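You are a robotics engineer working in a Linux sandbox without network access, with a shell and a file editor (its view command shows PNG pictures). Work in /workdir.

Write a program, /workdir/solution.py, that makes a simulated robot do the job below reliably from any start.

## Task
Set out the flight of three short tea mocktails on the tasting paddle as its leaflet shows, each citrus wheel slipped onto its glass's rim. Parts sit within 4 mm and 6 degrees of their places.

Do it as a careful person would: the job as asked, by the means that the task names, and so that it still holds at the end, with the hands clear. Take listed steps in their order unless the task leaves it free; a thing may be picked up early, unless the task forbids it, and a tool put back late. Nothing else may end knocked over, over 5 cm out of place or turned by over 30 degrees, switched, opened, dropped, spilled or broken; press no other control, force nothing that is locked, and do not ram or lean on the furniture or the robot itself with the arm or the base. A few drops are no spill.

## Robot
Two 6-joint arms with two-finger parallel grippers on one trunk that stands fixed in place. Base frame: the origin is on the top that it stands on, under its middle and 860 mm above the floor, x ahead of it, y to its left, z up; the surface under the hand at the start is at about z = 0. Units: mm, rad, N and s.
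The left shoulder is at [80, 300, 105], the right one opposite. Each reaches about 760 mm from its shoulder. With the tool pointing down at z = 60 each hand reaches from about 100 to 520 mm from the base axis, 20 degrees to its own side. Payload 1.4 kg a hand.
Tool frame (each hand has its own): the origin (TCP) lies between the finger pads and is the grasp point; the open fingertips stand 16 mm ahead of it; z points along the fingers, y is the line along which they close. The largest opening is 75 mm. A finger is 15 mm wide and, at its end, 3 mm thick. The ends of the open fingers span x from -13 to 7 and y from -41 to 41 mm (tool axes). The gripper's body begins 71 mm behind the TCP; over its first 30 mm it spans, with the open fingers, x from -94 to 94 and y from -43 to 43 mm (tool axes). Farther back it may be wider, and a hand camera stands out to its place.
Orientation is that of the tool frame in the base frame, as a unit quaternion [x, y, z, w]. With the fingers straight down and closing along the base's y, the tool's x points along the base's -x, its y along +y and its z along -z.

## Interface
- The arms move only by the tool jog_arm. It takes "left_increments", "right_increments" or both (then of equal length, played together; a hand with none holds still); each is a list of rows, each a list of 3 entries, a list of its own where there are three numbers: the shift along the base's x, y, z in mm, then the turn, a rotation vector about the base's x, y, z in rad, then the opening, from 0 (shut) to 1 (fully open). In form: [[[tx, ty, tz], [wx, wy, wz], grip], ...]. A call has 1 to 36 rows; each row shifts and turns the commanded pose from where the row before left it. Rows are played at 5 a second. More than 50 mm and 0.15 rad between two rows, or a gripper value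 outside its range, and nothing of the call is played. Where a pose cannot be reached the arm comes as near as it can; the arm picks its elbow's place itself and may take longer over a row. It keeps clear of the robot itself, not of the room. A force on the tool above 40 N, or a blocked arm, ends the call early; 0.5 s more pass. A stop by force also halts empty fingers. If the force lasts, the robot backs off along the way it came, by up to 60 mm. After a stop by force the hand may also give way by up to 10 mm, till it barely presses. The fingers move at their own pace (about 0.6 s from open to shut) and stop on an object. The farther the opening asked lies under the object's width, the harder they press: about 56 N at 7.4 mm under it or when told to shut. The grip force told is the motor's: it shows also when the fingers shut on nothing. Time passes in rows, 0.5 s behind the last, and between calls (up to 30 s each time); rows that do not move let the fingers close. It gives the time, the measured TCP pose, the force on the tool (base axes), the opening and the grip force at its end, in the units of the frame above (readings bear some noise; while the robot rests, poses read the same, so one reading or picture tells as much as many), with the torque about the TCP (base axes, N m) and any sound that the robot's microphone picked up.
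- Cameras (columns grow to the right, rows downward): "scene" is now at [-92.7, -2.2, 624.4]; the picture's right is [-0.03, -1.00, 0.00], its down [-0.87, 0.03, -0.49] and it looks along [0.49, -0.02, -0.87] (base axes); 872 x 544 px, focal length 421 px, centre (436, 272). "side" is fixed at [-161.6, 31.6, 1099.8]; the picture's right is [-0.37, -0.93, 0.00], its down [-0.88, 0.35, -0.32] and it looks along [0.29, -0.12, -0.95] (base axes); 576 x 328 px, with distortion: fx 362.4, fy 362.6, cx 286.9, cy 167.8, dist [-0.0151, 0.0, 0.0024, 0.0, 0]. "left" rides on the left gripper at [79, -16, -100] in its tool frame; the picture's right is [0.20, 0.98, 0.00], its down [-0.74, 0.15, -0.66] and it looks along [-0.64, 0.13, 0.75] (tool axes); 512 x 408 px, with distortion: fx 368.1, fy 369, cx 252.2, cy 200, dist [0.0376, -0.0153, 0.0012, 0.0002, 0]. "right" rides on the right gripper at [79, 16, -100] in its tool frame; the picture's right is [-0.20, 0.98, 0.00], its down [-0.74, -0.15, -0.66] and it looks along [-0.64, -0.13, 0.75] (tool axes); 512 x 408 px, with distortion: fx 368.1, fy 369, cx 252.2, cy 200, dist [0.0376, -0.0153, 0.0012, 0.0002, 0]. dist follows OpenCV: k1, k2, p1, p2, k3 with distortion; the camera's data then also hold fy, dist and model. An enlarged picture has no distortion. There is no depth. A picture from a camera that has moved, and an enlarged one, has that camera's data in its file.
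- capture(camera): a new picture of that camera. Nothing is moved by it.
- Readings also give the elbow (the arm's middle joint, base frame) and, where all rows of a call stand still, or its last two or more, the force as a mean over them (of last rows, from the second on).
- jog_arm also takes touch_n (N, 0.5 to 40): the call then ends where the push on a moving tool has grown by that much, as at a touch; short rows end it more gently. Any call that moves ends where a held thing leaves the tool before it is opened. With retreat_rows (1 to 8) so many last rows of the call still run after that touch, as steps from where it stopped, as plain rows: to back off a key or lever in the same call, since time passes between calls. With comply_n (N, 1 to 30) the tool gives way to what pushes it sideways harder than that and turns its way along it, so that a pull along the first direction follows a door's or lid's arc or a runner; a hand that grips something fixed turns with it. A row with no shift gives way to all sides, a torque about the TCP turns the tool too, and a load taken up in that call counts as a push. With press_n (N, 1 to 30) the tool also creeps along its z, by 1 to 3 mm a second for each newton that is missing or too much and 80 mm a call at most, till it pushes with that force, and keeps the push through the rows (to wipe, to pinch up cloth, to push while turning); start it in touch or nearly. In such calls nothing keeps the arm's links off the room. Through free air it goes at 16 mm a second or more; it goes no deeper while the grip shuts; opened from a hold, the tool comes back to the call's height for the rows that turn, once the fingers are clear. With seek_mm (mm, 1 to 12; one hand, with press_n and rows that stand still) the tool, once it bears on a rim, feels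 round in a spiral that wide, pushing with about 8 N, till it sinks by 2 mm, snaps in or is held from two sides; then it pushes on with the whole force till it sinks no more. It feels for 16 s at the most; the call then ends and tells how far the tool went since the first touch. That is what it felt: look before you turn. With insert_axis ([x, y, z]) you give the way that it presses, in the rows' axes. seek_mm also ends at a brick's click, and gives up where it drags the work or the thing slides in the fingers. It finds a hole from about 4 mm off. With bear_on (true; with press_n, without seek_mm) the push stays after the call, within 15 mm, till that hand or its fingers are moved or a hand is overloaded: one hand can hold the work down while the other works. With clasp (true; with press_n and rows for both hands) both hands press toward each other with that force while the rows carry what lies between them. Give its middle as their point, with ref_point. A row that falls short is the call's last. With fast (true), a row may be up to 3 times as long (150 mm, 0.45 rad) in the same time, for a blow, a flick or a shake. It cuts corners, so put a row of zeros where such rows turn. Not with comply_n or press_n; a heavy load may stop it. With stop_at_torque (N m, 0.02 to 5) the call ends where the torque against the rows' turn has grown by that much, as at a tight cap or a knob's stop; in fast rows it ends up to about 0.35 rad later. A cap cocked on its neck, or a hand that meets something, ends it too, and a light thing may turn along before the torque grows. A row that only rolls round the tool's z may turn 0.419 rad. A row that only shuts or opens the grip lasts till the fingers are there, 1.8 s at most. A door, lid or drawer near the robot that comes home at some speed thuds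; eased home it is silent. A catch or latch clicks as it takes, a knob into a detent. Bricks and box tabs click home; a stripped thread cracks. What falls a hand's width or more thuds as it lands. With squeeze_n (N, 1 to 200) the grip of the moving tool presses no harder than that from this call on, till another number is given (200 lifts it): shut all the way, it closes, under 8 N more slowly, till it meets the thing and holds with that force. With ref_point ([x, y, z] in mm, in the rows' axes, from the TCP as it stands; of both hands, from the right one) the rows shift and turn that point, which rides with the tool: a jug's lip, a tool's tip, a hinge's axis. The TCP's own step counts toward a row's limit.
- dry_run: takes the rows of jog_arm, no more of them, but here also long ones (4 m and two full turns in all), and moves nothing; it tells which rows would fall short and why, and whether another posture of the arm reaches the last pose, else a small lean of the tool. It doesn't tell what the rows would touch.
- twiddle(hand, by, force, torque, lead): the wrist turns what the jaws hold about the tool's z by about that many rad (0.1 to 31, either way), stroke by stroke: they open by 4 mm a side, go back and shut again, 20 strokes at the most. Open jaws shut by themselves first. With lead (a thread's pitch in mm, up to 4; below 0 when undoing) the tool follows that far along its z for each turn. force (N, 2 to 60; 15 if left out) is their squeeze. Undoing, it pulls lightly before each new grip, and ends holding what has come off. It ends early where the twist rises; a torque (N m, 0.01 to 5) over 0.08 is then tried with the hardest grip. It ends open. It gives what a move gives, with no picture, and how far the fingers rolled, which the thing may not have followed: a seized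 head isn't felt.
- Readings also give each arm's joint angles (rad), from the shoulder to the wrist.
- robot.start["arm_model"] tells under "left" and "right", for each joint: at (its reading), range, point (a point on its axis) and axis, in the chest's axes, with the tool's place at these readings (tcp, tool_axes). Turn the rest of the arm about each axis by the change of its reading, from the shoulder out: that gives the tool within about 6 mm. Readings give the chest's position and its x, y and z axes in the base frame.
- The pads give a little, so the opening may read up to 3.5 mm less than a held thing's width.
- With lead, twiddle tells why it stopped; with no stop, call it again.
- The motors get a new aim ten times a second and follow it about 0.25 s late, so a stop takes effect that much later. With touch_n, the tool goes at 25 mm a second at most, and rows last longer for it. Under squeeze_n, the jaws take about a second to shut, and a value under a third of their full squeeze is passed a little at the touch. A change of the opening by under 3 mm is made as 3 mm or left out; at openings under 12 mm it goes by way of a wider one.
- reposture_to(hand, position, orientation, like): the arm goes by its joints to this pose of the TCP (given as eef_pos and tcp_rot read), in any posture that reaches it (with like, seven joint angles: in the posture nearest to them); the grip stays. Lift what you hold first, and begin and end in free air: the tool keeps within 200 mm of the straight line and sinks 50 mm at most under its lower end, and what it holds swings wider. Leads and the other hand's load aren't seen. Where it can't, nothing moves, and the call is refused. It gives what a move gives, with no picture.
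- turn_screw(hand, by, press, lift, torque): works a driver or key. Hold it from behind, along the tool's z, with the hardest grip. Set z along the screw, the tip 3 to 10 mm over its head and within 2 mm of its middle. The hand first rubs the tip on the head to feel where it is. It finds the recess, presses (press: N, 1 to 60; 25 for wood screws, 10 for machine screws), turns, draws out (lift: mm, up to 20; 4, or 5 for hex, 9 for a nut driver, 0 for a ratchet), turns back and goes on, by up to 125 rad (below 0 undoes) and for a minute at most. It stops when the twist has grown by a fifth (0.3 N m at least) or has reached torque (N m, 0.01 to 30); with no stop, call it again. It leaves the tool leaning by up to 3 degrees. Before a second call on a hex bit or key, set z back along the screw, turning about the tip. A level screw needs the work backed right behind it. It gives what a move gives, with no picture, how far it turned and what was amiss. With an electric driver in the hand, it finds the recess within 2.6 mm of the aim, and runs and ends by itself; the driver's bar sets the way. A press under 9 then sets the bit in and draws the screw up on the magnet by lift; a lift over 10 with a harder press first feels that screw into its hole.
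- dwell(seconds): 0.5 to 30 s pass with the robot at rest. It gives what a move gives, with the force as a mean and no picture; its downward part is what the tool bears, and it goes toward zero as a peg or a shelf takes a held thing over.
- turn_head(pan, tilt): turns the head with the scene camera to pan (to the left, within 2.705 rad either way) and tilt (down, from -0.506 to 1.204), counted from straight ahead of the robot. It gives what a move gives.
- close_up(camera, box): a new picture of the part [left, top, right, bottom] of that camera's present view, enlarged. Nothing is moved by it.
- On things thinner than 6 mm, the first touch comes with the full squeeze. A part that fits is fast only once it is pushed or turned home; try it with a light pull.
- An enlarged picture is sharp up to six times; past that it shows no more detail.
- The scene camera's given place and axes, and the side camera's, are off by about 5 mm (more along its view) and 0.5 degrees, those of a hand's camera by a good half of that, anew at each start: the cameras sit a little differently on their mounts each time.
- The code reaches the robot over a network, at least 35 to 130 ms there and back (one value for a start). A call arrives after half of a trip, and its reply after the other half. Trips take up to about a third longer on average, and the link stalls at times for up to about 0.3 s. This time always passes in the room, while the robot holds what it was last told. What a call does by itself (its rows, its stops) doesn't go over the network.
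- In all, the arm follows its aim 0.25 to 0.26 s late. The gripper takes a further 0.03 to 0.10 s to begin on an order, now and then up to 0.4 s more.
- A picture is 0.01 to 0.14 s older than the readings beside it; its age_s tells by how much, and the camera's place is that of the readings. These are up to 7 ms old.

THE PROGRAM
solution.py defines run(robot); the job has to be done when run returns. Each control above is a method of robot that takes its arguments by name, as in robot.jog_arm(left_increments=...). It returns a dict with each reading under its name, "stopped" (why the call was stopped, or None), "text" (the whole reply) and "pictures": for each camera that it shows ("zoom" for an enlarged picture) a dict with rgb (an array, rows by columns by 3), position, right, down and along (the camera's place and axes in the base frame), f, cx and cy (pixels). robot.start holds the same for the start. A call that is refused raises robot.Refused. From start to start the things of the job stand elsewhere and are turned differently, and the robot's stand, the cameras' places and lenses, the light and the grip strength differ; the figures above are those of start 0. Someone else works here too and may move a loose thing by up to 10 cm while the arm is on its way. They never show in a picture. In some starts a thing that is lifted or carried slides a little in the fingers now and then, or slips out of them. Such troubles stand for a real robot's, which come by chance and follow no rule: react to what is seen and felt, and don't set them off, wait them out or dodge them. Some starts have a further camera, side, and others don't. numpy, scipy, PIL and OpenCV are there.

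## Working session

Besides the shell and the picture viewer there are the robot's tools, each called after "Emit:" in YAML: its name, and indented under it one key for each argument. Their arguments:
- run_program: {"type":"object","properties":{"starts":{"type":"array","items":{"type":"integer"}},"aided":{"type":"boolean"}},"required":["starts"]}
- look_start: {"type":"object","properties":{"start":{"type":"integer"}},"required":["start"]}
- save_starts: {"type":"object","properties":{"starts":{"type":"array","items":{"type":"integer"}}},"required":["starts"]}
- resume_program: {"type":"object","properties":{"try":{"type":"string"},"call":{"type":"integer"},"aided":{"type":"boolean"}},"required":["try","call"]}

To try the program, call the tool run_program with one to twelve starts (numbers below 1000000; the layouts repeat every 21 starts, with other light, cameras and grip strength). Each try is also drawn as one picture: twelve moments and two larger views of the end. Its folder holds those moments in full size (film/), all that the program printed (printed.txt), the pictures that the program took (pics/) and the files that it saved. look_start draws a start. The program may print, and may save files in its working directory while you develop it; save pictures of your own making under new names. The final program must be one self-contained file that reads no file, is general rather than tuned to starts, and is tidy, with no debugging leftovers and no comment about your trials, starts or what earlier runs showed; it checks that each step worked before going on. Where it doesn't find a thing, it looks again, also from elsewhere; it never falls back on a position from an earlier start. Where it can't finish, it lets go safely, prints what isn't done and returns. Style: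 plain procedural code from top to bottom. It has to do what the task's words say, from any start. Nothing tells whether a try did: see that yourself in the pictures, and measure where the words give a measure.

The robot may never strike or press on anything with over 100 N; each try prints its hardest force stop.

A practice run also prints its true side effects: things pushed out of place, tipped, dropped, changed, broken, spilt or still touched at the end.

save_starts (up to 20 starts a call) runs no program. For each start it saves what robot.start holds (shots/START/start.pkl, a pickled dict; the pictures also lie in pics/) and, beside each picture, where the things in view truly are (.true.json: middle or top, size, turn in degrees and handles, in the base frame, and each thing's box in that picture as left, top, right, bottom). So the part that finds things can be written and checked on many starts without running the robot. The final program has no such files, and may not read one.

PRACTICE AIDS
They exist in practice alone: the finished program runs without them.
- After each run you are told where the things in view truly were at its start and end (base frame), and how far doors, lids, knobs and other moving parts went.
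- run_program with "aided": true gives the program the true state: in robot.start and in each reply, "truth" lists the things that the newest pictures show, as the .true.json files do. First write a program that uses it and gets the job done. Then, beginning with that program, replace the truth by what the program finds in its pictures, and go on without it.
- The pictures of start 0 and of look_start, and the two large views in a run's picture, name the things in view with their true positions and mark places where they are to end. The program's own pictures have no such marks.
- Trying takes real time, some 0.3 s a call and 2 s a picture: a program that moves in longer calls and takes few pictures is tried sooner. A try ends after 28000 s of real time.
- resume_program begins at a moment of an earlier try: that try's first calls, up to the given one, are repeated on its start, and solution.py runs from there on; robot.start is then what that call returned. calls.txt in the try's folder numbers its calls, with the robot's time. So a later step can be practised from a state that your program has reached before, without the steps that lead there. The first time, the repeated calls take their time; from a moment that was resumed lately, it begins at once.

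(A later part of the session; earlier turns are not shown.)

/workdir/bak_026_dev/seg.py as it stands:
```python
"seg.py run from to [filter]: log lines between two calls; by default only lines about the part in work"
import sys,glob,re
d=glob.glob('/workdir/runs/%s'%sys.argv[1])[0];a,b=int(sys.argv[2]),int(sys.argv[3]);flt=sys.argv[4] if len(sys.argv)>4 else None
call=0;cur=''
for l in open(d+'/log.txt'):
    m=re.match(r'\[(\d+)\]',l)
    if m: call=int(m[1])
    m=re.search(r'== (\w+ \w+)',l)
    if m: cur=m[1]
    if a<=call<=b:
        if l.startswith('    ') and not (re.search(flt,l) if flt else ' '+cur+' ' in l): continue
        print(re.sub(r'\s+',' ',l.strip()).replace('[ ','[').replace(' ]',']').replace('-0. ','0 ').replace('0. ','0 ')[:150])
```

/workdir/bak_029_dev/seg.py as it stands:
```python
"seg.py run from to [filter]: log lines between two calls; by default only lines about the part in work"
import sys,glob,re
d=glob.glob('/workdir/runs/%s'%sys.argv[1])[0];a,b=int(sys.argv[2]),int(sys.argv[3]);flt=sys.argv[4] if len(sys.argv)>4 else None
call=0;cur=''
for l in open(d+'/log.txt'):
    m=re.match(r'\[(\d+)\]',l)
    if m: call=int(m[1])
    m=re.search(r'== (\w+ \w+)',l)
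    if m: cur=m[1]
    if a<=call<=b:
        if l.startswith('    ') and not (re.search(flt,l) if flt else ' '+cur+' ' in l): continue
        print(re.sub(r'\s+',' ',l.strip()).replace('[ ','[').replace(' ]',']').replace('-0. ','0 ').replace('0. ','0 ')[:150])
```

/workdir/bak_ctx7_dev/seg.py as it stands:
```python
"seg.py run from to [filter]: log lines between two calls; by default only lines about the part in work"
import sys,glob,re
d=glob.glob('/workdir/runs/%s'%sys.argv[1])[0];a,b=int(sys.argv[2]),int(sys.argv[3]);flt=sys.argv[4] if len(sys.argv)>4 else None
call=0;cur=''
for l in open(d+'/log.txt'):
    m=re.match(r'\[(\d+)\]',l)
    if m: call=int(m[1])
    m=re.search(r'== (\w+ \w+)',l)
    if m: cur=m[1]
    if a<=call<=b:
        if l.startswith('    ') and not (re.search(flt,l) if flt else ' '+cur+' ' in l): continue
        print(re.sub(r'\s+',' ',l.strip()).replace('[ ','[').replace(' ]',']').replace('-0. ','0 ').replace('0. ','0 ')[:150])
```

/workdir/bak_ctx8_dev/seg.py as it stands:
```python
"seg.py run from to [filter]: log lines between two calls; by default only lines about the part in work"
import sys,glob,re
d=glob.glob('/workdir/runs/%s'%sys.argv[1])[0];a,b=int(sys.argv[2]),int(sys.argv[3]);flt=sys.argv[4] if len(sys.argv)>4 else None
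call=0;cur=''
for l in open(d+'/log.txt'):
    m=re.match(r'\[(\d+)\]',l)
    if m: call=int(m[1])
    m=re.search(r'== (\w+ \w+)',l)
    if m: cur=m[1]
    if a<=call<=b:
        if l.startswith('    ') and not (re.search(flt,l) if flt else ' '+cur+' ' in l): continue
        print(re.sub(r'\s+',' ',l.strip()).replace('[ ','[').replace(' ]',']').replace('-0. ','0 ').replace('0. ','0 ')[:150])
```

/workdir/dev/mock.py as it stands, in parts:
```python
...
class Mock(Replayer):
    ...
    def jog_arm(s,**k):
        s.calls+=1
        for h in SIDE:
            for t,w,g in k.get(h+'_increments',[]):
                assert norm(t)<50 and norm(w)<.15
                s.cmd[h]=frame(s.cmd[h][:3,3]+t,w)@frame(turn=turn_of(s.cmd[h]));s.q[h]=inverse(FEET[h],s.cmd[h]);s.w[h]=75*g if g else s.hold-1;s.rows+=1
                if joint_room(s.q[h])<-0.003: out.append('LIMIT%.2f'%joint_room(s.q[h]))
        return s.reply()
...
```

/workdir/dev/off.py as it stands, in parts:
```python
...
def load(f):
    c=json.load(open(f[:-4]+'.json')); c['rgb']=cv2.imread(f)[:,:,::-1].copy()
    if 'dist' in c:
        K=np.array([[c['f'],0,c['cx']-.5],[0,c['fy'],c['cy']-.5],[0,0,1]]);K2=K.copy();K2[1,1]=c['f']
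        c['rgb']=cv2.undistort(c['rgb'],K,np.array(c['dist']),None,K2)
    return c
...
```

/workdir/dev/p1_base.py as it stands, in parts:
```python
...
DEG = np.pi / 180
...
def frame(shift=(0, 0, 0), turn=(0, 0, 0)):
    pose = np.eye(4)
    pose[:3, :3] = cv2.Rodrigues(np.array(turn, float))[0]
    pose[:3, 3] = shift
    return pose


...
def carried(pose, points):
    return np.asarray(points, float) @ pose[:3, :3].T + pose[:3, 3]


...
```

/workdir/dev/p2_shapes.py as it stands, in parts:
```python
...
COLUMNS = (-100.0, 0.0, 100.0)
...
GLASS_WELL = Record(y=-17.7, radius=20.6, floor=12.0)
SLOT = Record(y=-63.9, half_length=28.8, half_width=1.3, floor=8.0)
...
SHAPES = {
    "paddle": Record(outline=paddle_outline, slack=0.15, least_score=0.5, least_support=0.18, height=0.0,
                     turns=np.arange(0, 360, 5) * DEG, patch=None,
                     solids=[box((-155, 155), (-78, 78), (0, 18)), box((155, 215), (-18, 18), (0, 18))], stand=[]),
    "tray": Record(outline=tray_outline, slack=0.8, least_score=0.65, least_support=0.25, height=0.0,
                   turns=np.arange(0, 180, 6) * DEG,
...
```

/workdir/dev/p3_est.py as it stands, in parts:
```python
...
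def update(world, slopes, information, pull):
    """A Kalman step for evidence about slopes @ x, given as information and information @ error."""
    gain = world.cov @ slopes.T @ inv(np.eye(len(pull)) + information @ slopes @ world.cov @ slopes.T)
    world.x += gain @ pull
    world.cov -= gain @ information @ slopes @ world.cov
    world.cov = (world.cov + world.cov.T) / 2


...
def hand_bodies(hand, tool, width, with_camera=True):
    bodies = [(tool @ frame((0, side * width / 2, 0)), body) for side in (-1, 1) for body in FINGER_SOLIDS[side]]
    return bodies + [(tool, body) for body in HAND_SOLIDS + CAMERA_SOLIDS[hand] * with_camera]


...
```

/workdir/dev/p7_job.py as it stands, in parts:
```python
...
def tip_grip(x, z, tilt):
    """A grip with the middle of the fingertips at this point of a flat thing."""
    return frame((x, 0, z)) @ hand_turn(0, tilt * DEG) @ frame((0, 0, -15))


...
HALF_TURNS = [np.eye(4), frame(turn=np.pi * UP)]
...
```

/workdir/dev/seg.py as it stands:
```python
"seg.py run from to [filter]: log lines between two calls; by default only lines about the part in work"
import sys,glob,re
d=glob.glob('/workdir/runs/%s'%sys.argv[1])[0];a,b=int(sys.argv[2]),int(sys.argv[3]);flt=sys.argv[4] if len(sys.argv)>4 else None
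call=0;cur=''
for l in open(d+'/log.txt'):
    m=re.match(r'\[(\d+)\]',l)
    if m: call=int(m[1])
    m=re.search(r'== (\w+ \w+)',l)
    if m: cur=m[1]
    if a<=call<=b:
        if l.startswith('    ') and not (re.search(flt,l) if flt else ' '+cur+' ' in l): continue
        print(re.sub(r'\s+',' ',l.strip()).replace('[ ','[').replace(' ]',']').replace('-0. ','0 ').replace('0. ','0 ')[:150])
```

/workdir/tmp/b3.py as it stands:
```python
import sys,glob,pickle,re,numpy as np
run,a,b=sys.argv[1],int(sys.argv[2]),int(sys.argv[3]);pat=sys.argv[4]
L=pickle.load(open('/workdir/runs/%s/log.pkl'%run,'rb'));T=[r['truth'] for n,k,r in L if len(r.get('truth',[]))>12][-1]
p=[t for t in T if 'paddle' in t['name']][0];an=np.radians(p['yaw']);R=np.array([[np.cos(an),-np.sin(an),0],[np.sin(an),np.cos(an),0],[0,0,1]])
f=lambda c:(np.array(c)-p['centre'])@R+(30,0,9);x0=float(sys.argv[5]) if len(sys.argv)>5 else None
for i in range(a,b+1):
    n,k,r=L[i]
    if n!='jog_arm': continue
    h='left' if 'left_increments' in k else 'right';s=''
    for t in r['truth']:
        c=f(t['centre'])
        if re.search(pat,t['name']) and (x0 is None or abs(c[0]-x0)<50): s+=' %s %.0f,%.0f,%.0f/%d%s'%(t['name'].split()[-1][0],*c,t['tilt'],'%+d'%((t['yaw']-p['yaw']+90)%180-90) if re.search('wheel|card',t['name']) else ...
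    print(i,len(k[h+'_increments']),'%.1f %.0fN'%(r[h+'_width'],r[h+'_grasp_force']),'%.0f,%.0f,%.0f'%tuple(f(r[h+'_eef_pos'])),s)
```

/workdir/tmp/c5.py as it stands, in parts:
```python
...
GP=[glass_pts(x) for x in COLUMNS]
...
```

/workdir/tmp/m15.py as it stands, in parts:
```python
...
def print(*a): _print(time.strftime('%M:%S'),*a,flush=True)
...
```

```bash
cd /workdir && export OMP_NUM_THREADS=1 OPENBLAS_NUM_THREADS=1; grep -n -A6 "def hand_turn\|def staves" dev/p[12]_*.py; cat > tmp/c6.py <<'E'
exec(open('/workdir/tmp/c5.py').read().split("if __name__")[0])
W=[carried(frame((x,GLASS_WELL.y,12))@frame((27.5,0,86.4),(0,13*DEG,0)),np.vstack([np.c_[21*np.cos(th),np.full(240,y),21*np.sin(th)] for y in (-3,3)])) for x in COLUMNS]
CP=[carried(frame((x,SLOT.y,8)),SHAPES['card'].solids[0].skin) for x in COLUMNS]
def fine(tool,width,col,hand='right'):
    sets={'g%d'%k:GP[k][GP[k][:,2]>80] for k in range(3)};sets.update({'w%d'%k:W[k] for k in range(3)});sets.update({'c%d'%k:CP[k] for k in range(3) if k!=col})
    out={}
    for n,P in sets.items():
        out[n]=min((carried(inv(pose),P)@b.planes[:,:3].T+b.planes[:,3]).max(1).min() for pose,b in hand_bodies(hand,tool,width))
    n=min(out,key=out.get);return n,out[n]
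if __name__=='__main__':
 for turn in (1,0):
  for x in (-25,-22,22):
    for tilt in ((20,27,31,34,37,41) if x<0 else (-10,-20,-27,-34,-41)):
        s=''
        for rise,z in ((0,35.5),(2,35.5)):
          for lean in (0,1,2,3):
            tool=frame((0,SLOT.y,8+rise))@frame((0,-0.4,0),(lean*DEG,0,0))@HALF_TURNS[turn]@tip_grip(x,z,tilt)
            s+=' %s:%4.1f'%fine(tool,6,1)
          s+=' |'
        print('turn',turn,'x',x,'tilt',tilt,s)
E
python tmp/c6.py
```

```text
dev/p1_base.py:65:def hand_turn(heading, tilt):
dev/p1_base.py-66-    """Fingers down, leaning forward by tilt, with the hand's camera looking along heading."""
dev/p1_base.py-67-    return frame(turn=heading * UP) @ frame(turn=(0, np.pi - tilt, 0))
dev/p1_base.py-68-
dev/p1_base.py-69-
dev/p1_base.py-70-# ---------------------------------------------------------------- the arms
dev/p1_base.py-71-
--
dev/p2_shapes.py:31:def staves(low, high, wall, count=12):
dev/p2_shapes.py-32-    """A hollow cone between two rings, each given by its outer radius and its height."""
dev/p2_shapes.py-33-    rings = np.array([ring(radius - inward, z, count) for radius, z in (low, high) for inward in (-0.5, wall - 0.5)])
dev/p2_shapes.py-34-    return [solid(np.vstack([rings[:, k - 1], rings[:, k]])) for k in range(count)]
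dev/p2_shapes.py-35-
dev/p2_shapes.py-36-
dev/p2_shapes.py-37-# ---------------------------------------------------------------- outlines
turn 1 x -25 tilt 20  g1:-0.4 g1: 1.2 g1: 2.8 g1: 4.4 | g1: 0.5 g1: 2.0 g1: 3.4 g1: 5.0 |
turn 1 x -25 tilt 27  g1: 1.9 g1: 3.5 g1: 4.9 g1: 6.2 | g1: 2.7 g1: 4.2 g1: 5.8 g1: 7.0 |
turn 1 x -25 tilt 31  g1: 3.3 g2: 4.6 g2: 5.1 g2: 5.6 | g1: 4.0 g1: 5.6 g2: 6.5 g2: 7.0 |
turn 1 x -25 tilt 34  g2: 1.8 g2: 2.7 g2: 3.1 g2: 3.6 | g2: 2.9 g2: 3.5 g2: 4.4 g2: 5.0 |
turn 1 x -25 tilt 37  g2:-0.8 g2: 0.0 g2: 0.9 g2: 1.4 | g2: 0.2 g2: 1.0 g2: 1.7 g2: 2.5 |
turn 1 x -25 tilt 41  g2:-2.3 g2:-2.0 g2:-1.6 g2:-1.3 | g2:-1.4 g2:-1.0 g2:-0.7 g2:-0.3 |
turn 1 x -22 tilt 20  g1:-0.7 g1: 0.8 g1: 2.4 g1: 4.0 | g1: 0.0 g1: 1.5 g1: 3.0 g1: 4.6 |
turn 1 x -22 tilt 27  g1: 1.3 g1: 2.9 g1: 4.2 g1: 5.7 | g1: 2.1 g1: 3.6 g1: 5.0 g1: 6.3 |
turn 1 x -22 tilt 31  g1: 2.6 g1: 4.2 g1: 5.6 g2: 6.3 | g1: 3.3 g1: 4.9 g1: 6.5 g2: 7.4 |
turn 1 x -22 tilt 34  g2: 2.3 g2: 2.7 g2: 3.2 g2: 3.7 | g2: 3.7 g2: 4.2 g2: 4.6 g2: 5.2 |
turn 1 x -22 tilt 37  g2: 0.3 g2: 0.7 g2: 1.2 g2: 1.7 | g2: 1.6 g2: 2.1 g2: 2.5 g2: 3.0 |
turn 1 x -22 tilt 41  g2:-2.4 g2:-2.1 g2:-1.7 g2:-1.3 | g2:-0.9 g2:-0.6 g2:-0.2 g2: 0.2 |
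turn 1 x 22 tilt -10  g0:-8.4 g0:-7.2 g0:-5.6 g0:-3.9 | g0:-8.2 g0:-6.6 g0:-5.0 g0:-3.4 |
turn 1 x 22 tilt -20  g0:-11.4 g0:-10.7 g0:-10.0 g0:-9.2 | g0:-9.8 g0:-9.1 g0:-8.4 g0:-7.7 |
turn 1 x 22 tilt -27  g0:-16.9 g0:-17.0 g0:-16.4 g0:-15.6 | g0:-16.8 g0:-15.9 g0:-15.2 g0:-14.4 |
turn 1 x 22 tilt -34  g0:-17.0 g0:-16.9 g0:-16.9 g0:-16.9 | g0:-17.0 g0:-17.0 g0:-17.0 g0:-16.9 |
turn 1 x 22 tilt -41  g0:-16.9 g0:-16.9 g0:-17.0 g0:-17.0 | g0:-17.0 g0:-17.0 g0:-16.9 g0:-16.9 |
turn 0 x -25 tilt 20  g1:-0.4 g1: 1.2 w0: 2.3 w0: 4.1 | g1: 0.5 g1: 2.0 w0: 2.8 w0: 4.0 |
turn 0 x -25 tilt 27  w0:-1.4 w0: 0.5 w0: 2.3 w0: 4.1 | w0:-1.4 w0: 0.4 w0: 2.3 w0: 4.0 |
turn 0 x -25 tilt 31  w0:-1.4 w0: 0.5 w0: 2.3 w0: 4.1 | w0:-1.4 w0: 0.4 w0: 2.3 w0: 4.0 |
turn 0 x -25 tilt 34  w0:-1.4 w0: 0.5 w0: 2.3 g0: 3.5 | w0:-1.4 w0: 0.5 w0: 2.3 w0: 4.0 |
turn 0 x -25 tilt 37  w0:-1.4 g0:-0.0 g0: 0.7 g0: 1.5 | w0:-1.4 w0: 0.4 g0: 1.9 g0: 2.6 |
turn 0 x -25 tilt 41  g0:-2.4 g0:-2.1 g0:-1.8 g0:-1.4 | g0:-1.5 g0:-1.2 g0:-0.9 g0:-0.4 |
turn 0 x -22 tilt 20  g1:-0.7 g1: 0.8 g1: 2.4 g1: 4.0 | g1: 0.0 g1: 1.6 g1: 3.0 g1: 4.6 |
turn 0 x -22 tilt 27  w0:-1.4 w0: 0.4 w0: 2.3 w0: 4.0 | w0:-1.4 w0: 0.4 w0: 2.2 w0: 4.0 |
turn 0 x -22 tilt 31  w0:-1.4 w0: 0.4 w0: 2.3 w0: 4.0 | w0:-1.4 w0: 0.4 w0: 2.2 w0: 4.0 |
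turn 0 x -22 tilt 34  w0:-1.4 w0: 0.5 w0: 2.3 g0: 3.7 | w0:-1.4 w0: 0.4 w0: 2.2 w0: 4.0 |
turn 0 x -22 tilt 37  w0:-1.4 w0: 0.5 g0: 1.1 g0: 1.6 | w0:-1.4 w0: 0.4 w0: 2.2 g0: 3.0 |
turn 0 x -22 tilt 41  g0:-2.3 g0:-2.0 g0:-1.6 g0:-1.3 | w0:-1.4 g0:-0.7 g0:-0.3 g0: 0.0 |
turn 0 x 22 tilt -10  g2:-8.4 g2:-7.2 g2:-5.6 g2:-3.9 | g2:-8.2 g2:-6.6 g2:-5.0 g2:-3.4 |
turn 0 x 22 tilt -20  g2:-11.4 g2:-10.7 g2:-10.0 g2:-9.3 | g2:-9.8 g2:-9.1 g2:-8.4 g2:-7.6 |
turn 0 x 22 tilt -27  g2:-17.0 g2:-16.9 g2:-16.4 g2:-15.5 | g2:-16.7 g2:-16.0 g2:-15.2 g2:-14.4 |
turn 0 x 22 tilt -34  g2:-17.0 g2:-17.0 g2:-17.0 g2:-17.0 | g2:-17.0 g2:-16.9 g2:-16.9 g2:-17.0 |
turn 0 x 22 tilt -41  g2:-17.0 g2:-17.0 g2:-16.9 g2:-17.0 | g2:-16.9 g2:-17.0 g2:-16.9 g2:-17.0 |
```

```bash
cd /workdir && export OMP_NUM_THREADS=1 OPENBLAS_NUM_THREADS=1; python dev/seg.py 029_start70 40 200 '==|release|glide|shut|r red|WIDE|Trying|travel|r paddle' | cut -c1-150 | head -70; python tmp/b3.py 029_start70 78 102 'red mock' | cut -c1-100
```

```text
[47] glide 0.0 1.0 in 9
r red flask 0.31/98 [-0.7 -0.2 0.4 0 0 0.] err [-0.8 -1.5 -0.5] tilt 0/0.0
[54] glide -0.1 0.7 in 6
[55] shut 37.1 30.4
[62] glide -0.7 0.8 in 7
r red flask 0.32/56 [0.5 0.2 0.2 0.1 0.1 0.] err [-1. -0.5 0.2] tilt 2/1.3
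[64] WIDE red flask True 0.32 0.54 [-1. 0 3.8 -0.2 0.7 -0.] err [-1.5 -0.2 4.] tilt 2/0.6
[66] travel right [356. 171.9 76.9] miss [-5.5 1. 2.7]
r red flask 0.56/56 [1.4 0.4 0.1 0.2 -0.8 0.1] err [1.2 -1.5 5.4] tilt 1/0.8
r paddle 0.36/81 [-0.8 -0.2 2.7 0.3 0.4 -0.2] err [0.3 -0.8 -0.] tilt 0/0.0
r red flask 0.56/54 [0.2 0 0 0 -0.1 0.] err [1.4 -1.5 1.7] tilt 1/1.1
[77] glide -1.3 0.4 in 8
r paddle 0.42/60 [0.8 1.3 -0.2 0.2 0.1 -0.4] err [0.3 -0.8 -0.] tilt 0/0.0
r red flask 0.55/54 [0.1 0 0 0 -0.1 0.] err [1.2 -0.9 2.1] tilt 0/0.5
[85] glide -3.7 0.3 in 6
r paddle 0.41/56 [-0.5 -0.2 0.5 0.1 0.1 -0.] err [0.3 -0.8 -0.] tilt 0/0.0
r red flask 0.56/54 [0.1 0 0 0 0 0.] err [0.7 -1.1 1.] tilt 0/0.6
[91] glide 8.7 0.7 in 4
r paddle 0.45/54 [-0.2 0 -0.2 0 0.1 0.] err [0.3 -0.8 -0.] tilt 0/0.0
r red flask 0.57/54 [0.5 -0.1 0 -0.1 -0.3 -0.] err [0.7 -1.5 0.3] tilt 0/0.7
[97] glide 8.1 1.7 in 4
r paddle 0.38/57 [0 1.3 -0.1 0.3 0.2 -0.2] err [0.4 -0.8 -0.] tilt 0/0.0
r red flask 0.58/54 [0.2 -0.1 -0.1 -0.1 -0.1 -0.] err [0.7 -1.7 0.] tilt 2/1.0
[102] glide -2.1 2.9 in 3
[102] Trying again: the red flask did not go in.
r red flask 0.57/54 [0 0 0 0 0 -0.] err [0.3 -1.6 0.5] tilt 1/0.3
[113] glide -1.2 0.4 in 9
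[114] travel right [361.7 167.5 74.9] miss [-1.2 -3.5 0.1]
r red flask 0.58/54 [0.1 -0.2 0 -0.1 0 -0.] err [1.2 -1.5 3.2] tilt 1/1.1
r paddle 0.39/87 [-0.4 0.1 0.9 0.1 0.1 -0.1] err [0.4 -0.8 -0.] tilt 0/0.0
r red flask 0.56/54 [0 -0.1 0 -0.1 0 -0.] err [1.2 -1.5 2.1] tilt 1/1.2
[129] glide 0.5 0.1 in 12
r paddle 0.36/61 [-0.3 -0.2 -0.1 0.1 0.1 -0.] err [0.4 -0.8 -0.] tilt 0/0.0
r red flask 0.57/54 [0 0 0 0 0 -0.] err [0.8 -1.4 0.9] tilt 1/0.3
[138] glide 8.0 0.8 in 7
r paddle 0.41/56 [-0.1 0.9 0.5 0.3 0.1 -0.1] err [0.4 -0.7 -0.] tilt 0/0.0
r red flask 0.59/56 [0.1 -0.1 0 -0.1 0 -0.] err [0.8 -1.2 -0.4] tilt 2/0.4
[144] glide 5.7 1.3 in 4
r paddle 0.23/58 [-0.2 0.6 0.4 0.2 0 0.] err [0.4 -1.7 -0.] tilt 0/0.0
r red flask 0.58/56 [0.1 -0.1 -0.1 0 -0.1 -0.] err [0.9 -1.5 -1.4] tilt 3/1.3
[152] glide 0.8 1.4 in 6
[152] Trying again: the red flask did not go in.
r red flask 0.58/54 [0 -0.1 -0.1 -0.1 0 -0.] err [0.8 -0.4 2.] tilt 1/0.7
[162] glide -2.6 1.0 in 8
[163] travel right [360.9 171.1 77.7] miss [-2.2 0.5 3.3]
r red flask 0.60/56 [0 0 0.1 0 0 0.] err [-0.6 0.2 1.] tilt 1/0.3
r paddle 0.30/82 [-1.1 -0.2 -0.2 -0.1 0.3 -0.] err [-0.6 -1.7 -0.] tilt 0/0.0
r red flask 0.59/54 [0 0 0 0 0 0.] err [-0.7 -0.4 0.8] tilt 1/0.5
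[173] glide 0.3 0.5 in 7
r paddle 0.27/64 [0 1.2 0.2 0.1 0.2 -0.2] err [-0.6 -1.7 -0.] tilt 0/0.0
r red flask 0.60/54 [0 0 0 0 0 0.] err [-0.4 -0.6 2.3] tilt 1/0.4
[177] glide -0.7 0.1 in 2
r paddle 0.29/66 [0 0.3 0.2 0.1 0 -0.1] err [-0.6 -1.7 -0.] tilt 0/0.0
r red flask 0.59/54 [0 0 0 0 0 0.] err [-0.6 -0.9 2.4] tilt 1/0.3
[185] glide 9.2 1.6 in 6
r paddle 0.32/56 [0 1.3 -0.1 0.2 0.1 -0.2] err [-0.6 -1.7 -0.] tilt 0/0.0
r red flask 0.59/56 [0 0 -0.1 0 0 0.] err [-1. -0.7 1.4] tilt 2/0.6
[190] glide 8.4 0.6 in 3
r paddle 0.37/57 [-0.2 0.3 0.1 0.1 0.1 -0.1] err [-0.6 -1.7 -0.] tilt 0/0.0
r red flask 0.59/54 [0.1 -0.1 -0.1 0 0 -0.] err [-0.9 -0.5 0.5] tilt 3/1.2
[198] glide -0.1 0.1 in 6
[198] Trying again: the red flask did not go in.
r red flask 0.57/56 [0.1 -0.1 0 0 -0.1 -0.] err [-0.6 0.4 3.] tilt 2/0.4
80 1 37.1 31N -101,41,71  f -101,46,69/0
81 1 37.1 31N -99,41,68  f -99,46,64/0
82 1 37.1 30N -99,41,68  f -100,46,64/0
83 1 37.1 31N -99,42,68  f -100,47,65/0
84 1 37.1 30N -99,42,68  f -100,47,65/0
85 1 37.1 30N -100,41,69  f -100,47,66/0
88 1 37.1 31N -100,42,69  f -100,47,66/0
89 1 37.1 30N -100,41,68  f -100,47,65/0
90 1 37.1 31N -101,42,67  f -101,47,65/0
91 1 37.1 31N -101,41,67  f -101,47,65/0
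94 1 37.1 31N -100,42,67  f -101,47,65/1
95 1 37.1 30N -100,42,67  f -101,47,65/1
96 1 37.1 31N -100,42,66  f -101,47,64/1
97 1 37.1 30N -100,41,66  f -101,46,64/2
100 1 37.1 31N -100,42,66  f -101,46,64/2
101 1 37.1 30N -100,42,66  f -101,47,64/1
102 1 37.1 31N -103,42,70  f -103,47,68/2
```

```bash
cd /workdir && export OMP_NUM_THREADS=1 OPENBLAS_NUM_THREADS=1; grep -n "FLASK_WELL =\|GLASS_WELL =\|CHAMFER =\|PADDLE_TOP" dev/p2_shapes.py | head -4; python - <<'E'
import pickle,numpy as np
L=pickle.load(open('/workdir/runs/029_start70/log.pkl','rb'))
for i in list(range(128,146))+list(range(372,400)):
    n,k,r=L[i]
    if n!='jog_arm': continue
    t=[t for t in r['truth'] if 'red mock' in t['name']]
    print(i,np.round(k.get('right_increments',[[0]])[0][0],1),r['right_eef_pos'],r['right_ft_force'],t and (t[0]['centre'],t[0]['tilt']))
E
python dev/seg.py 029_start70 345 400 '==|release|glide|Trying|travel' | cut -c1-150; python dev/ov.py 029_start70 2 600 139 140
```

```text
77:    share = (PADDLE_TOP - points[:, 2]) / (eye[2] - points[:, 2])
82:PADDLE_TOP = 18.0
83:CHAMFER = 1.5
85:FLASK_WELL = Record(y=48.7, radius=19.6, floor=8.0)
128 [-0.2  0.1 -0.9] [356.0, 171.9, 73.8] [-2.5, -8.7, -1.4] ([361.0, 172.0, 71.0], 1)
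129 [-0.2  0.1 -0.9] [355.8, 172.0, 73.4] [0.4, 2.1, 1.5] ([361.0, 172.0, 71.0], 1)
132 [-0.1  0.2 -1.8] [355.5, 172.3, 72.7] [0.3, 1.0, 1.9] ([362.0, 172.0, 70.0], 1)
133 [ 0.  -0.1 -1.9] [355.2, 172.4, 71.3] [-0.5, -0.1, 1.2] ([362.0, 172.0, 69.0], 1)
134 [ 0.1 -0.2 -1.8] [354.4, 172.0, 68.7] [0.2, 1.5, 0.8] ([361.0, 171.0, 66.0], 1)
135 [ 0.6  0.2 -1.5] [355.0, 171.7, 66.9] [-2.6, -8.9, 0.1] ([361.0, 171.0, 65.0], 1)
136 [ 0.3  0.4 -1.6] [355.6, 172.3, 66.0] [-3.0, -10.9, 0.5] ([361.0, 172.0, 64.0], 1)
137 [-0.1  0.  -1.9] [355.5, 172.1, 65.9] [-1.6, 2.7, 4.0] ([361.0, 172.0, 64.0], 1)
138 [-0.4  0.2 -1.6] [355.3, 172.1, 65.6] [-2.3, 3.4, 4.4] ([360.0, 172.0, 64.0], 2)
141 [ 0.2  0.2 -1.8] [355.2, 171.9, 65.0] [-2.7, 2.1, 6.0] ([360.0, 172.0, 63.0], 2)
142 [-0.1  0.2 -1.7] [355.4, 171.7, 64.3] [-4.2, -6.4, 5.0] ([360.0, 172.0, 63.0], 2)
143 [-0.3  0.3 -1.6] [355.7, 171.7, 64.0] [-1.0, -2.8, 5.4] ([360.0, 172.0, 63.0], 3)
144 [-0.6  0.4 -1.5] [355.6, 171.8, 63.8] [-3.8, -1.9, 7.6] ([360.0, 172.0, 63.0], 3)
372 [ 0.  -0.2 -1.8] [133.9, -250.8, 49.2] [-0.1, 0.4, 1.0] ([138.0, -250.0, 58.0], 0)
373 [ 0.2  0.1 -1.8] [134.4, -250.9, 47.5] [-0.3, -0.6, 0.6] ([139.0, -250.0, 56.0], 0)
374 [-0.   0.2 -1.8] [134.7, -250.3, 45.5] [-1.3, -0.3, -0.7] ([140.0, -249.0, 54.0], 0)
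375 [-0.2 -0.1 -1.8] [134.8, -250.8, 43.5] [-0.5, 0.3, 1.6] ([139.0, -250.0, 52.0], 0)
376 [-0.2  0.2 -1.8] [134.2, -250.1, 41.8] [-0.5, -0.9, 1.1] ([139.0, -250.0, 50.0], 0)
377 [ 0.1 -0.1 -1.8] [133.7, -250.3, 40.4] [-2.1, -1.3, 3.7] ([139.0, -249.0, 49.0], 0)
378 [ 0.4 -0.1 -1.6] [133.7, -250.2, 40.4] [-2.1, -0.6, 4.8] ([139.0, -249.0, 49.0], 1)
379 [ 0.6 -0.2 -1.5] [133.1, -249.8, 39.9] [1.7, -2.5, 5.6] ([138.0, -249.0, 49.0], 1)
380 [ 1.  -0.3 -1.3] [132.7, -249.6, 39.8] [0.1, -0.8, 4.7] ([137.0, -249.0, 49.0], 1)
383 [0. 0. 0.] [134.8, -249.4, 36.3] [-1.1, -0.2, 2.3] ([137.0, -249.0, 49.0], 0)
384 [ 3.4 -1.   3.6] [140.2, -249.1, 36.5] [-1.2, -0.7, -1.8] ([137.0, -249.0, 49.0], 0)
385 [-0.5 -0.9  3.1] [140.1, -249.6, 39.1] [1.4, 1.3, -2.2] ([137.0, -249.0, 49.0], 0)
386 [ 0.9 -1.   2.8] [141.0, -250.2, 43.0] [0.6, 1.9, -3.3] ([137.0, -249.0, 49.0], 0)
387 [ 2.5 -1.3  2.6] [143.2, -251.7, 46.1] [0.5, 2.0, -3.1] ([137.0, -249.0, 49.0], 0)
388 [ 3.1 -0.8  2.8] [145.4, -252.8, 48.9] [-0.3, 0.5, -3.4] ([137.0, -249.0, 49.0], 0)
389 [ 2.9 -0.4  2.3] [149.1, -253.4, 51.5] [-3.4, 1.0, 0.4] ([137.0, -249.0, 49.0], 0)
390 [ 3.1 -0.7  3.4] [152.0, -253.7, 54.6] [-2.6, 0.6, -0.4] ([137.0, -249.0, 49.0], 0)
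391 [ 2.9 -1.   3.1] [154.6, -254.1, 57.7] [-3.2, 1.6, 0.7] ([137.0, -249.0, 49.0], 0)
392 [ 2.8 -0.1 14.5] [-88.9, -514.8, 232.5] [2.4, 2.9, -4.0] ([137.0, -249.0, 49.0], 0)
393 0 [-89.0, -515.0, 232.6] [1.8, 1.8, -2.2] ([137.0, -249.0, 49.0], 0)
394 [-11.5 -16.3  15. ] [-162.8, -619.2, 312.7] [3.2, 4.8, -6.3] ([137.0, -249.0, 49.0], 0)
398 0 [-162.7, -619.1, 312.7] [2.9, 3.2, -5.7] ([137.0, -249.0, 49.0], 0)
399 [ 9.4 13.6 -8.1] [-88.5, -511.2, 229.9] [-2.4, -1.9, 3.7] ([137.0, -249.0, 49.0], 0)
[345] glide -0.8 0.7 in 5
[345] Trying again: the red flask did not go in.
[354] glide 0.3 0.5 in 7
[356] travel right [136. -251.7 72.1] miss [0.1 -1.9 5.7]
[368] glide -0.1 0.2 in 9
[380] glide 2.6 2.7 in 10
[382] release red flask [-3.2 1. 1.8 -0.6 1.3 -15.7] grip [-10.5 0.4 29.3]
[391] glide 0.4 0.5 in 8
[392] travel right [-82.3 -503.5 233.] miss [0.2 -1.7 2.7]
[392] survey ['red flask']
[397] find red flask [135.7 -249.8]
[399] == glass 7 2 left 0.1 tilt 10 t 422.3
```

View /workdir/tmp/a.png

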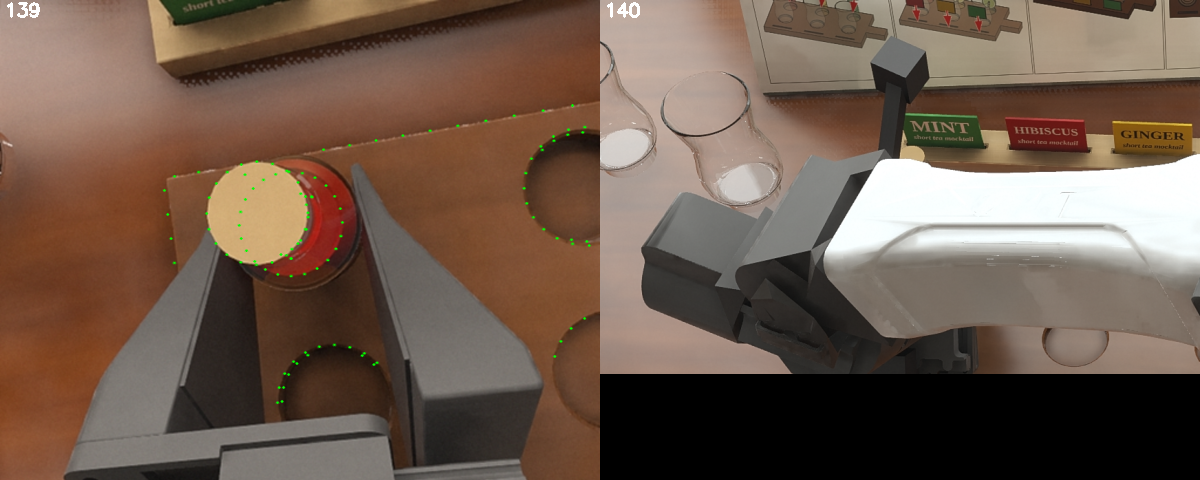

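```bash
cd /workdir && cp solution.py tmp/solution_029.py && cat > solution.py <<'E'
def run(robot):
    for k in range(7):
        r = robot.jog_arm(right_increments=[[[0, 0, -2], [0, 0, 0], 0]])
        print(k, r["right_eef_pos"], r["right_ft_force"], [(t["centre"], t["tilt"]) for t in r["truth"] if "red mock" in t["name"] or "paddle" in t["name"]])
E
head -3 runs/029_start70/calls.txt | cut -c1-150; sed -n '90,93p;137,140p;184,187p' runs/029_start70/calls.txt | cut -c1-110
```

```text
1 1.3 s turn_head
2 1.4 s capture
3 8.6 s jog_arm
90 165.5 s jog_arm
91 166.3 s jog_arm
92 166.4 s close_up
93 166.5 s close_up
137 200.8 s jog_arm
138 201.6 s jog_arm
139 201.7 s close_up
140 201.8 s close_up
184 235.0 s jog_arm
185 235.8 s jog_arm
186 235.9 s close_up
187 236.0 s close_up
```

Emit:
resume_program:
  try: "029_start70"
  call: 91
  aided: true

```text
start 70: the program ran to its end; ended at 172 s after 7 calls; force stops 0; side effects: flight flask red is still touched; picture: runs/030_start70/film.png
truly, at the start (base frame, mm): tasting paddle middle [304.0, 45.0, 9.0], turned -94.0 degrees; small tulip glass middle [343.0, 436.0, 45.0], turned -83.0 degrees; ice ball middle [167.0, 19.0, 15.0], turned 43.0 degrees; orange wheel middle [405.0, -224.0, 27.0], turned -95.0 degrees; red mocktail flask middle [138.0, -249.0, 49.0], turned 16.0 degrees; red name card middle [452.0, 104.0, 26.0], turned -93.0 degrees; small tulip glass middle [425.0, 321.0, 45.0], turned -96.0 degrees; ice ball middle [193.0, 499.0, 15.0], turned -131.0 degrees; lemon wheel middle [290.0, -213.0, 27.0], turned -95.0 degrees; yellow mocktail flask middle [417.0, -316.0, 49.0], turned 60.0 degrees; yellow name card middle [448.0, 28.0, 26.0], turned -93.0 degrees; small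 tulip glass middle [457.0, 419.0, 45.0], turned 82.0 degrees; ice ball middle [107.0, 150.0, 15.0], turned 135.0 degrees; lime wheel middle [347.0, -218.0, 27.0], turned -95.0 degrees; green mocktail flask middle [456.0, -125.0, 49.0], turned 154.0 degrees; green name card middle [456.0, 180.0, 26.0], turned -93.0 degrees
truly, at the end (base frame, mm): tasting paddle middle [305.0, 46.0, 9.0], turned -94.0 degrees; small tulip glass middle [343.0, 436.0, 45.0], turned -83.0 degrees; ice ball middle [167.0, 19.0, 15.0], turned 43.0 degrees; orange wheel middle [405.0, -224.0, 27.0], turned -95.0 degrees; red mocktail flask middle [362.0, 173.0, 64.0], turned -154.0 degrees; red name card middle [452.0, 104.0, 26.0], turned -93.0 degrees; small tulip glass middle [425.0, 321.0, 45.0], turned -96.0 degrees; ice ball middle [193.0, 499.0, 15.0], turned -131.0 degrees; lemon wheel middle [290.0, -213.0, 27.0], turned -95.0 degrees; yellow mocktail flask middle [417.0, -316.0, 49.0], turned 60.0 degrees; yellow name card middle [448.0, 28.0, 26.0], turned -93.0 degrees; small tulip glass middle [457.0, 419.0, 45.0], turned 82.0 degrees; ice ball middle [107.0, 150.0, 15.0], turned 135.0 degrees; lime wheel middle [347.0, -218.0, 27.0], turned -95.0 degrees; green mocktail flask middle [456.0, -125.0, 49.0], turned 154.0 degrees; green name card middle [456.0, 180.0, 26.0], turned -93.0 degrees
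0 [355.4, 173.3, 66.8] [-1.3, 1.4, 2.2] [([304.0, 45.0, 9.0], 0), ([361.0, 173.0, 65.0], 1)]
1 [355.4, 173.2, 66.4] [-1.2, 2.6, 4.0] [([304.0, 45.0, 9.0], 0), ([361.0, 173.0, 64.0], 1)]
2 [355.4, 173.1, 66.0] [-4.4, -6.2, 1.7] [([304.0, 45.0, 9.0], 0), ([361.0, 173.0, 64.0], 1)]
3 [355.7, 172.8, 65.5] [-3.7, -1.7, 5.9] [([304.0, 45.0, 9.0], 0), ([361.0, 173.0, 64.0], 2)]
4 [356.2, 172.8, 65.3] [-2.9, -1.6, 6.9] [([304.0, 45.0, 9.0], 0), ([361.0, 173.0, 64.0], 2)]
5 [356.6, 172.7, 65.0] [-3.4, 0.6, 7.1] [([305.0, 46.0, 9.0], 0), ([361.0, 173.0, 64.0], 3)]
6 [357.1, 172.4, 64.6] [-4.5, -1.0, 6.9] [([305.0, 46.0, 9.0], 0), ([362.0, 173.0, 64.0], 3)]
```

Emit:
resume_program:
  try: "029_start70"
  call: 185
  aided: true

```text
start 70: the program ran to its end; ended at 241 s after 7 calls; force stops 0; side effects: flight flask red is still touched; picture: runs/031_start70/film.png
truly, at the start (base frame, mm): tasting paddle middle [304.0, 45.0, 9.0], turned -94.0 degrees; small tulip glass middle [343.0, 436.0, 45.0], turned -83.0 degrees; ice ball middle [167.0, 19.0, 15.0], turned 43.0 degrees; orange wheel middle [405.0, -224.0, 27.0], turned -95.0 degrees; red mocktail flask middle [138.0, -249.0, 49.0], turned 16.0 degrees; red name card middle [452.0, 104.0, 26.0], turned -93.0 degrees; small tulip glass middle [425.0, 321.0, 45.0], turned -96.0 degrees; ice ball middle [193.0, 499.0, 15.0], turned -131.0 degrees; lemon wheel middle [290.0, -213.0, 27.0], turned -95.0 degrees; yellow mocktail flask middle [417.0, -316.0, 49.0], turned 60.0 degrees; yellow name card middle [448.0, 28.0, 26.0], turned -93.0 degrees; small tulip glass middle [457.0, 419.0, 45.0], turned 82.0 degrees; ice ball middle [107.0, 150.0, 15.0], turned 135.0 degrees; lime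 wheel middle [347.0, -218.0, 27.0], turned -95.0 degrees; green mocktail flask middle [456.0, -125.0, 49.0], turned 154.0 degrees; green name card middle [456.0, 180.0, 26.0], turned -93.0 degrees
truly, at the end (base frame, mm): tasting paddle middle [305.0, 46.0, 9.0], turned -94.0 degrees; small tulip glass middle [343.0, 436.0, 45.0], turned -83.0 degrees; ice ball middle [167.0, 19.0, 15.0], turned 43.0 degrees; orange wheel middle [405.0, -224.0, 27.0], turned -95.0 degrees; red mocktail flask middle [361.0, 172.0, 63.0], turned -154.0 degrees; red name card middle [452.0, 104.0, 26.0], turned -93.0 degrees; small tulip glass middle [425.0, 321.0, 45.0], turned -96.0 degrees; ice ball middle [193.0, 499.0, 15.0], turned -131.0 degrees; lemon wheel middle [290.0, -213.0, 27.0], turned -95.0 degrees; yellow mocktail flask middle [417.0, -316.0, 49.0], turned 60.0 degrees; yellow name card middle [448.0, 28.0, 26.0], turned -93.0 degrees; small tulip glass middle [457.0, 419.0, 45.0], turned 82.0 degrees; ice ball middle [107.0, 150.0, 15.0], turned 135.0 degrees; lime wheel middle [347.0, -218.0, 27.0], turned -95.0 degrees; green mocktail flask middle [456.0, -125.0, 49.0], turned 154.0 degrees; green name card middle [456.0, 180.0, 26.0], turned -93.0 degrees
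0 [356.9, 171.8, 66.6] [-1.8, 7.7, 3.1] [([305.0, 46.0, 9.0], 0), ([362.0, 172.0, 64.0], 2)]
1 [356.7, 172.0, 66.1] [-1.9, -1.0, 2.3] [([305.0, 46.0, 9.0], 0), ([362.0, 172.0, 64.0], 2)]
2 [356.3, 172.2, 66.0] [-1.5, 3.9, 1.8] [([305.0, 46.0, 9.0], 0), ([362.0, 172.0, 64.0], 2)]
3 [356.6, 171.8, 65.3] [-2.7, 2.4, 5.2] [([305.0, 46.0, 9.0], 0), ([361.0, 172.0, 64.0], 3)]
4 [356.2, 171.8, 64.9] [-3.1, 3.2, 4.9] [([305.0, 46.0, 9.0], 0), ([361.0, 172.0, 63.0], 3)]
5 [356.1, 172.0, 64.5] [-2.5, 4.3, 6.1] [([305.0, 46.0, 9.0], 0), ([361.0, 172.0, 63.0], 4)]
6 [356.4, 171.9, 64.1] [-3.7, 2.6, 7.2] [([305.0, 46.0, 9.0], 0), ([361.0, 172.0, 63.0], 4)]
```

```bash
cd /workdir; for d in $(ls -dt runs/* | head -2); do echo $d; cat $d/printed.txt | cut -c1-200; done
```

```text
runs/031_start70
0 [356.9, 171.8, 66.6] [-1.8, 7.7, 3.1] [([305.0, 46.0, 9.0], 0), ([362.0, 172.0, 64.0], 2)]
1 [356.7, 172.0, 66.1] [-1.9, -1.0, 2.3] [([305.0, 46.0, 9.0], 0), ([362.0, 172.0, 64.0], 2)]
2 [356.3, 172.2, 66.0] [-1.5, 3.9, 1.8] [([305.0, 46.0, 9.0], 0), ([362.0, 172.0, 64.0], 2)]
3 [356.6, 171.8, 65.3] [-2.7, 2.4, 5.2] [([305.0, 46.0, 9.0], 0), ([361.0, 172.0, 64.0], 3)]
4 [356.2, 171.8, 64.9] [-3.1, 3.2, 4.9] [([305.0, 46.0, 9.0], 0), ([361.0, 172.0, 63.0], 3)]
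5 [356.1, 172.0, 64.5] [-2.5, 4.3, 6.1] [([305.0, 46.0, 9.0], 0), ([361.0, 172.0, 63.0], 4)]
6 [356.4, 171.9, 64.1] [-3.7, 2.6, 7.2] [([305.0, 46.0, 9.0], 0), ([361.0, 172.0, 63.0], 4)]
runs/030_start70
0 [355.4, 173.3, 66.8] [-1.3, 1.4, 2.2] [([304.0, 45.0, 9.0], 0), ([361.0, 173.0, 65.0], 1)]
1 [355.4, 173.2, 66.4] [-1.2, 2.6, 4.0] [([304.0, 45.0, 9.0], 0), ([361.0, 173.0, 64.0], 1)]
2 [355.4, 173.1, 66.0] [-4.4, -6.2, 1.7] [([304.0, 45.0, 9.0], 0), ([361.0, 173.0, 64.0], 1)]
3 [355.7, 172.8, 65.5] [-3.7, -1.7, 5.9] [([304.0, 45.0, 9.0], 0), ([361.0, 173.0, 64.0], 2)]
4 [356.2, 172.8, 65.3] [-2.9, -1.6, 6.9] [([304.0, 45.0, 9.0], 0), ([361.0, 173.0, 64.0], 2)]
5 [356.6, 172.7, 65.0] [-3.4, 0.6, 7.1] [([305.0, 46.0, 9.0], 0), ([361.0, 173.0, 64.0], 3)]
6 [357.1, 172.4, 64.6] [-4.5, -1.0, 6.9] [([305.0, 46.0, 9.0], 0), ([362.0, 173.0, 64.0], 3)]
```

```bash
cd /workdir && export OMP_NUM_THREADS=1 OPENBLAS_NUM_THREADS=1; cp tmp/solution_029.py solution.py; python dev/seg.py 029_start68 34 130 '==|release|glide|shut|Trying|travel' | cut -c1-150 | head -40; python dev/seg.py 029_start68 660 700 '==|release|glide|shut|Trying|travel' | cut -c1-150; python - <<'E'
import pickle,numpy as np
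L=pickle.load(open('/workdir/runs/029_start68/log.pkl','rb'))
for i in (53,54,55,56,57,62,63,676,677,678):
    n,k,r=L[i]
    if n!='jog_arm': continue
    print(i,len(k.get('right_increments',[])),r['right_eef_pos'],r['right_joint angles'],[(k,v) for k,v in r.items() if 'reach' in k])
E
sed -n 70,121p dev/p1_base.py
```

```text
[35] travel right [155. -282.9 144.8] miss [-1.2 2.8 0.3]
[38] travel right [166.5 -275.7 79.5] miss [-0.3 -3.1 1.8]
[46] glide -0.3 0.7 in 7
[56] Trying again: the right arm was stopped: right hand out of reach, approached as far as the arm can.
[57] == red flask 0 right 6.1 tilt 42 t 128.8
[58] Trying again: no clear way for the right arm.
[61] == red flask 0 right 6.1 tilt 42 t 160.4
[63] Trying again: the right arm was stopped: right hand out of reach, approached as far as the arm can.
[64] == red flask 0 right 6.1 tilt 42 t 194.9
[67] travel right [160.4 -316.8 148.4] miss [1.9 3.4 3.4]
[70] travel right [165.7 -334.6 78.6] miss [-0.4 -1.9 0.7]
[79] glide -0.6 0.7 in 8
[85] glide 0.4 1.3 in 5
[86] shut 37.0 30.6
[92] glide -0.6 0.4 in 6
[94] WIDE red flask True 0.28 0.56 [1.4 -0.1 3.5 -0.3 -0.4 -0.1] err [5.7 4.5 3.7] tilt 2/2.3
[97] travel right [318.9 169.7 77.2] miss [-2.5 0 3.1]
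[107] glide -0.2 0.2 in 7
[109] WIDE red flask True 0.50 nan 0.50 nan 0.34 0.41 [-7.6 -0.2 -0.3 -0.1 4.5 -1.1] err [6. 6.2 -0.7] tilt 1/4.4
[113] glide -3.8 0.1 in 4
[119] glide -3.8 0.4 in 4
[124] glide 10.1 0.3 in 3
[126] glide -0.3 0.0 in 0
[126] Trying again: the red flask did not go in.
[667] glide -0.7 0.4 in 7
[678] Trying again: the right arm was stopped: right hand out of reach, approached as far as the arm can.
[690] glide 0.7 0.5 in 12
[690] == ball 15 0 left 26.5 tilt 20 t 903.9
[692] travel right [-118.9 -540.2 245.8] miss [-2.7 -5.4 2.]
[694] travel left [132.7 234.8 145.6] miss [1.8 0.7 0.5]
[697] travel left [142.5 231.1 64.8] miss [-2.4 0.8 -0.1]
53 1 [185.1, -312.1, 60.1] [0.874, 0.063, 0.0, 2.471, 1.271, 2.077, -0.653] []
54 1 [185.5, -313.2, 57.8] [0.878, 0.058, 0.0, 2.485, 1.251, 2.084, -0.656] []
55 1 [185.5, -313.2, 57.4] [0.881, 0.049, 0.0, 2.491, 1.246, 2.086, -0.656] []
56 1 [185.5, -313.3, 57.3] [0.881, 0.049, 0.0, 2.491, 1.246, 2.086, -0.656] [('right hand out of reach, approached as far as the arm can', "row 1 (row 1: the arm would meet the robot's body; short by 4.0 mm and 0.0 rad)")]
57 1 [185.7, -312.8, 57.5] [0.885, 0.049, 0.0, 2.491, 1.248, 2.087, -0.656] [('right hand out of reach, approached as far as the arm can', "row 1 (row 1: the arm would meet the robot's body; short by 3.0 mm and 0.0 rad)")]
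62 3 [186.1, -308.0, 60.3] [0.899, 0.042, 0.0, 2.471, 1.264, 2.077, -0.637] []
63 36 [175.2, -291.7, 136.6] [1.028, -0.562, 0.0, 2.316, 1.524, 2.016, -0.609] [('right hand out of reach, approached as far as the arm can', 'row 6 (row 6: joint 4 at its end (1 is at the shoulder); short by 8.0 mm and 0.052 rad)')]
676 1 [152.5, 199.4, 11.7] [1.34, 0.642, 0.0, 1.485, 0.475, 1.309, -0.468] []
677 1 [152.5, 199.4, 11.7] [1.34, 0.642, 0.0, 1.485, 0.475, 1.309, -0.468] []
678 1 [152.6, 199.5, 11.7] [1.34, 0.642, 0.0, 1.485, 0.475, 1.311, -0.468] [('right hand out of reach, approached as far as the arm can', "row 1 (row 1: the arm would meet the robot's body; short by 3.0 mm and 0.0 rad)")]
# ---------------------------------------------------------------- the arms

# Joints: swing, shoulder, elbow, wrist pitch, wrist yaw, roll.
LINKS = np.array([264.0, 252.3, 73.7])
ELBOW_BEND = 0.2401
SHOULDER = np.array([20.0, 0.0, 105.0])
WRIST_TO_TCP = np.array([44.3, 0.0, 166.6])
JOINT_LOW = np.array([-2.5, -1.53, 0.68, -1.535, -1.53, -2.06])
JOINT_HIGH = np.array([2.5, 2.05, 3.05, 1.535, 1.53, 2.06])
FEET = {hand: frame((60, 300 * side, 0)) for hand, side in SIDE.items()}


def arm_points(foot, joints):
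    """The shoulder, the elbow and the two joints of the wrist, of an arm whose foot has this pose."""
    pitch = np.cumsum(joints[1:4]) - [0, ELBOW_BEND, 0]
    steps = LINKS[:, None] * np.array([np.sin(pitch), np.zeros(3), np.cos(pitch)]).T
    return carried(foot @ frame(turn=joints[0] * UP), np.cumsum(np.vstack([SHOULDER, steps]), 0))


def forward(foot, joints):
    pose = (foot @ frame(turn=joints[0] * UP) @ frame(turn=(0, joints[1:4].sum(), 0))
            @ frame(turn=(joints[4], 0, 0)) @ frame(turn=joints[5] * UP))
    pose[:3, 3] = arm_points(foot, joints)[3] + pose[:3, :3] @ WRIST_TO_TCP
    return pose


def inverse(foot, tool):
    """The joint angles for a pose of the tool; not numbers where the arm is too short."""
    tool = inv(foot) @ tool
    wrist = carried(tool, -WRIST_TO_TCP)
    swing = np.arctan2(wrist[1], wrist[0])
    rest = frame(turn=-swing * UP) @ tool
    pitch = np.arctan2(rest[0, 2], rest[2, 2]) % (2 * np.pi)
    out = np.hypot(wrist[0], wrist[1]) - SHOULDER[0] - LINKS[2] * np.sin(pitch)
    rise = wrist[2] - SHOULDER[2] - LINKS[2] * np.cos(pitch)
    cosine = (out ** 2 + rise ** 2 - LINKS[0] ** 2 - LINKS[1] ** 2) / (2 * LINKS[0] * LINKS[1])
    bend = np.arccos(cosine) if abs(cosine) < 0.998 else np.nan
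    shoulder = np.arctan2(out, rise) - np.arctan2(LINKS[1] * np.sin(bend), LINKS[0] + LINKS[1] * np.cos(bend))
    elbow = bend + ELBOW_BEND
    return np.array([swing, shoulder, elbow, pitch - shoulder - elbow,
                     -np.arcsin(np.clip(rest[1, 2], -1, 1)), np.arctan2(rest[1, 0], rest[1, 1])])


def joint_room(joints):
    """How far the nearest joint is from its limit; negative where the pose is out of reach.

    The elbow counts half, since near its limit it adds little to the reach.
    """
    rooms = np.minimum(joints - JOINT_LOW, JOINT_HIGH - joints) * (1, 1, 0.5, 1, 1, 1)
    return -1.0 if np.isnan(joints).any() else rooms.min()
```

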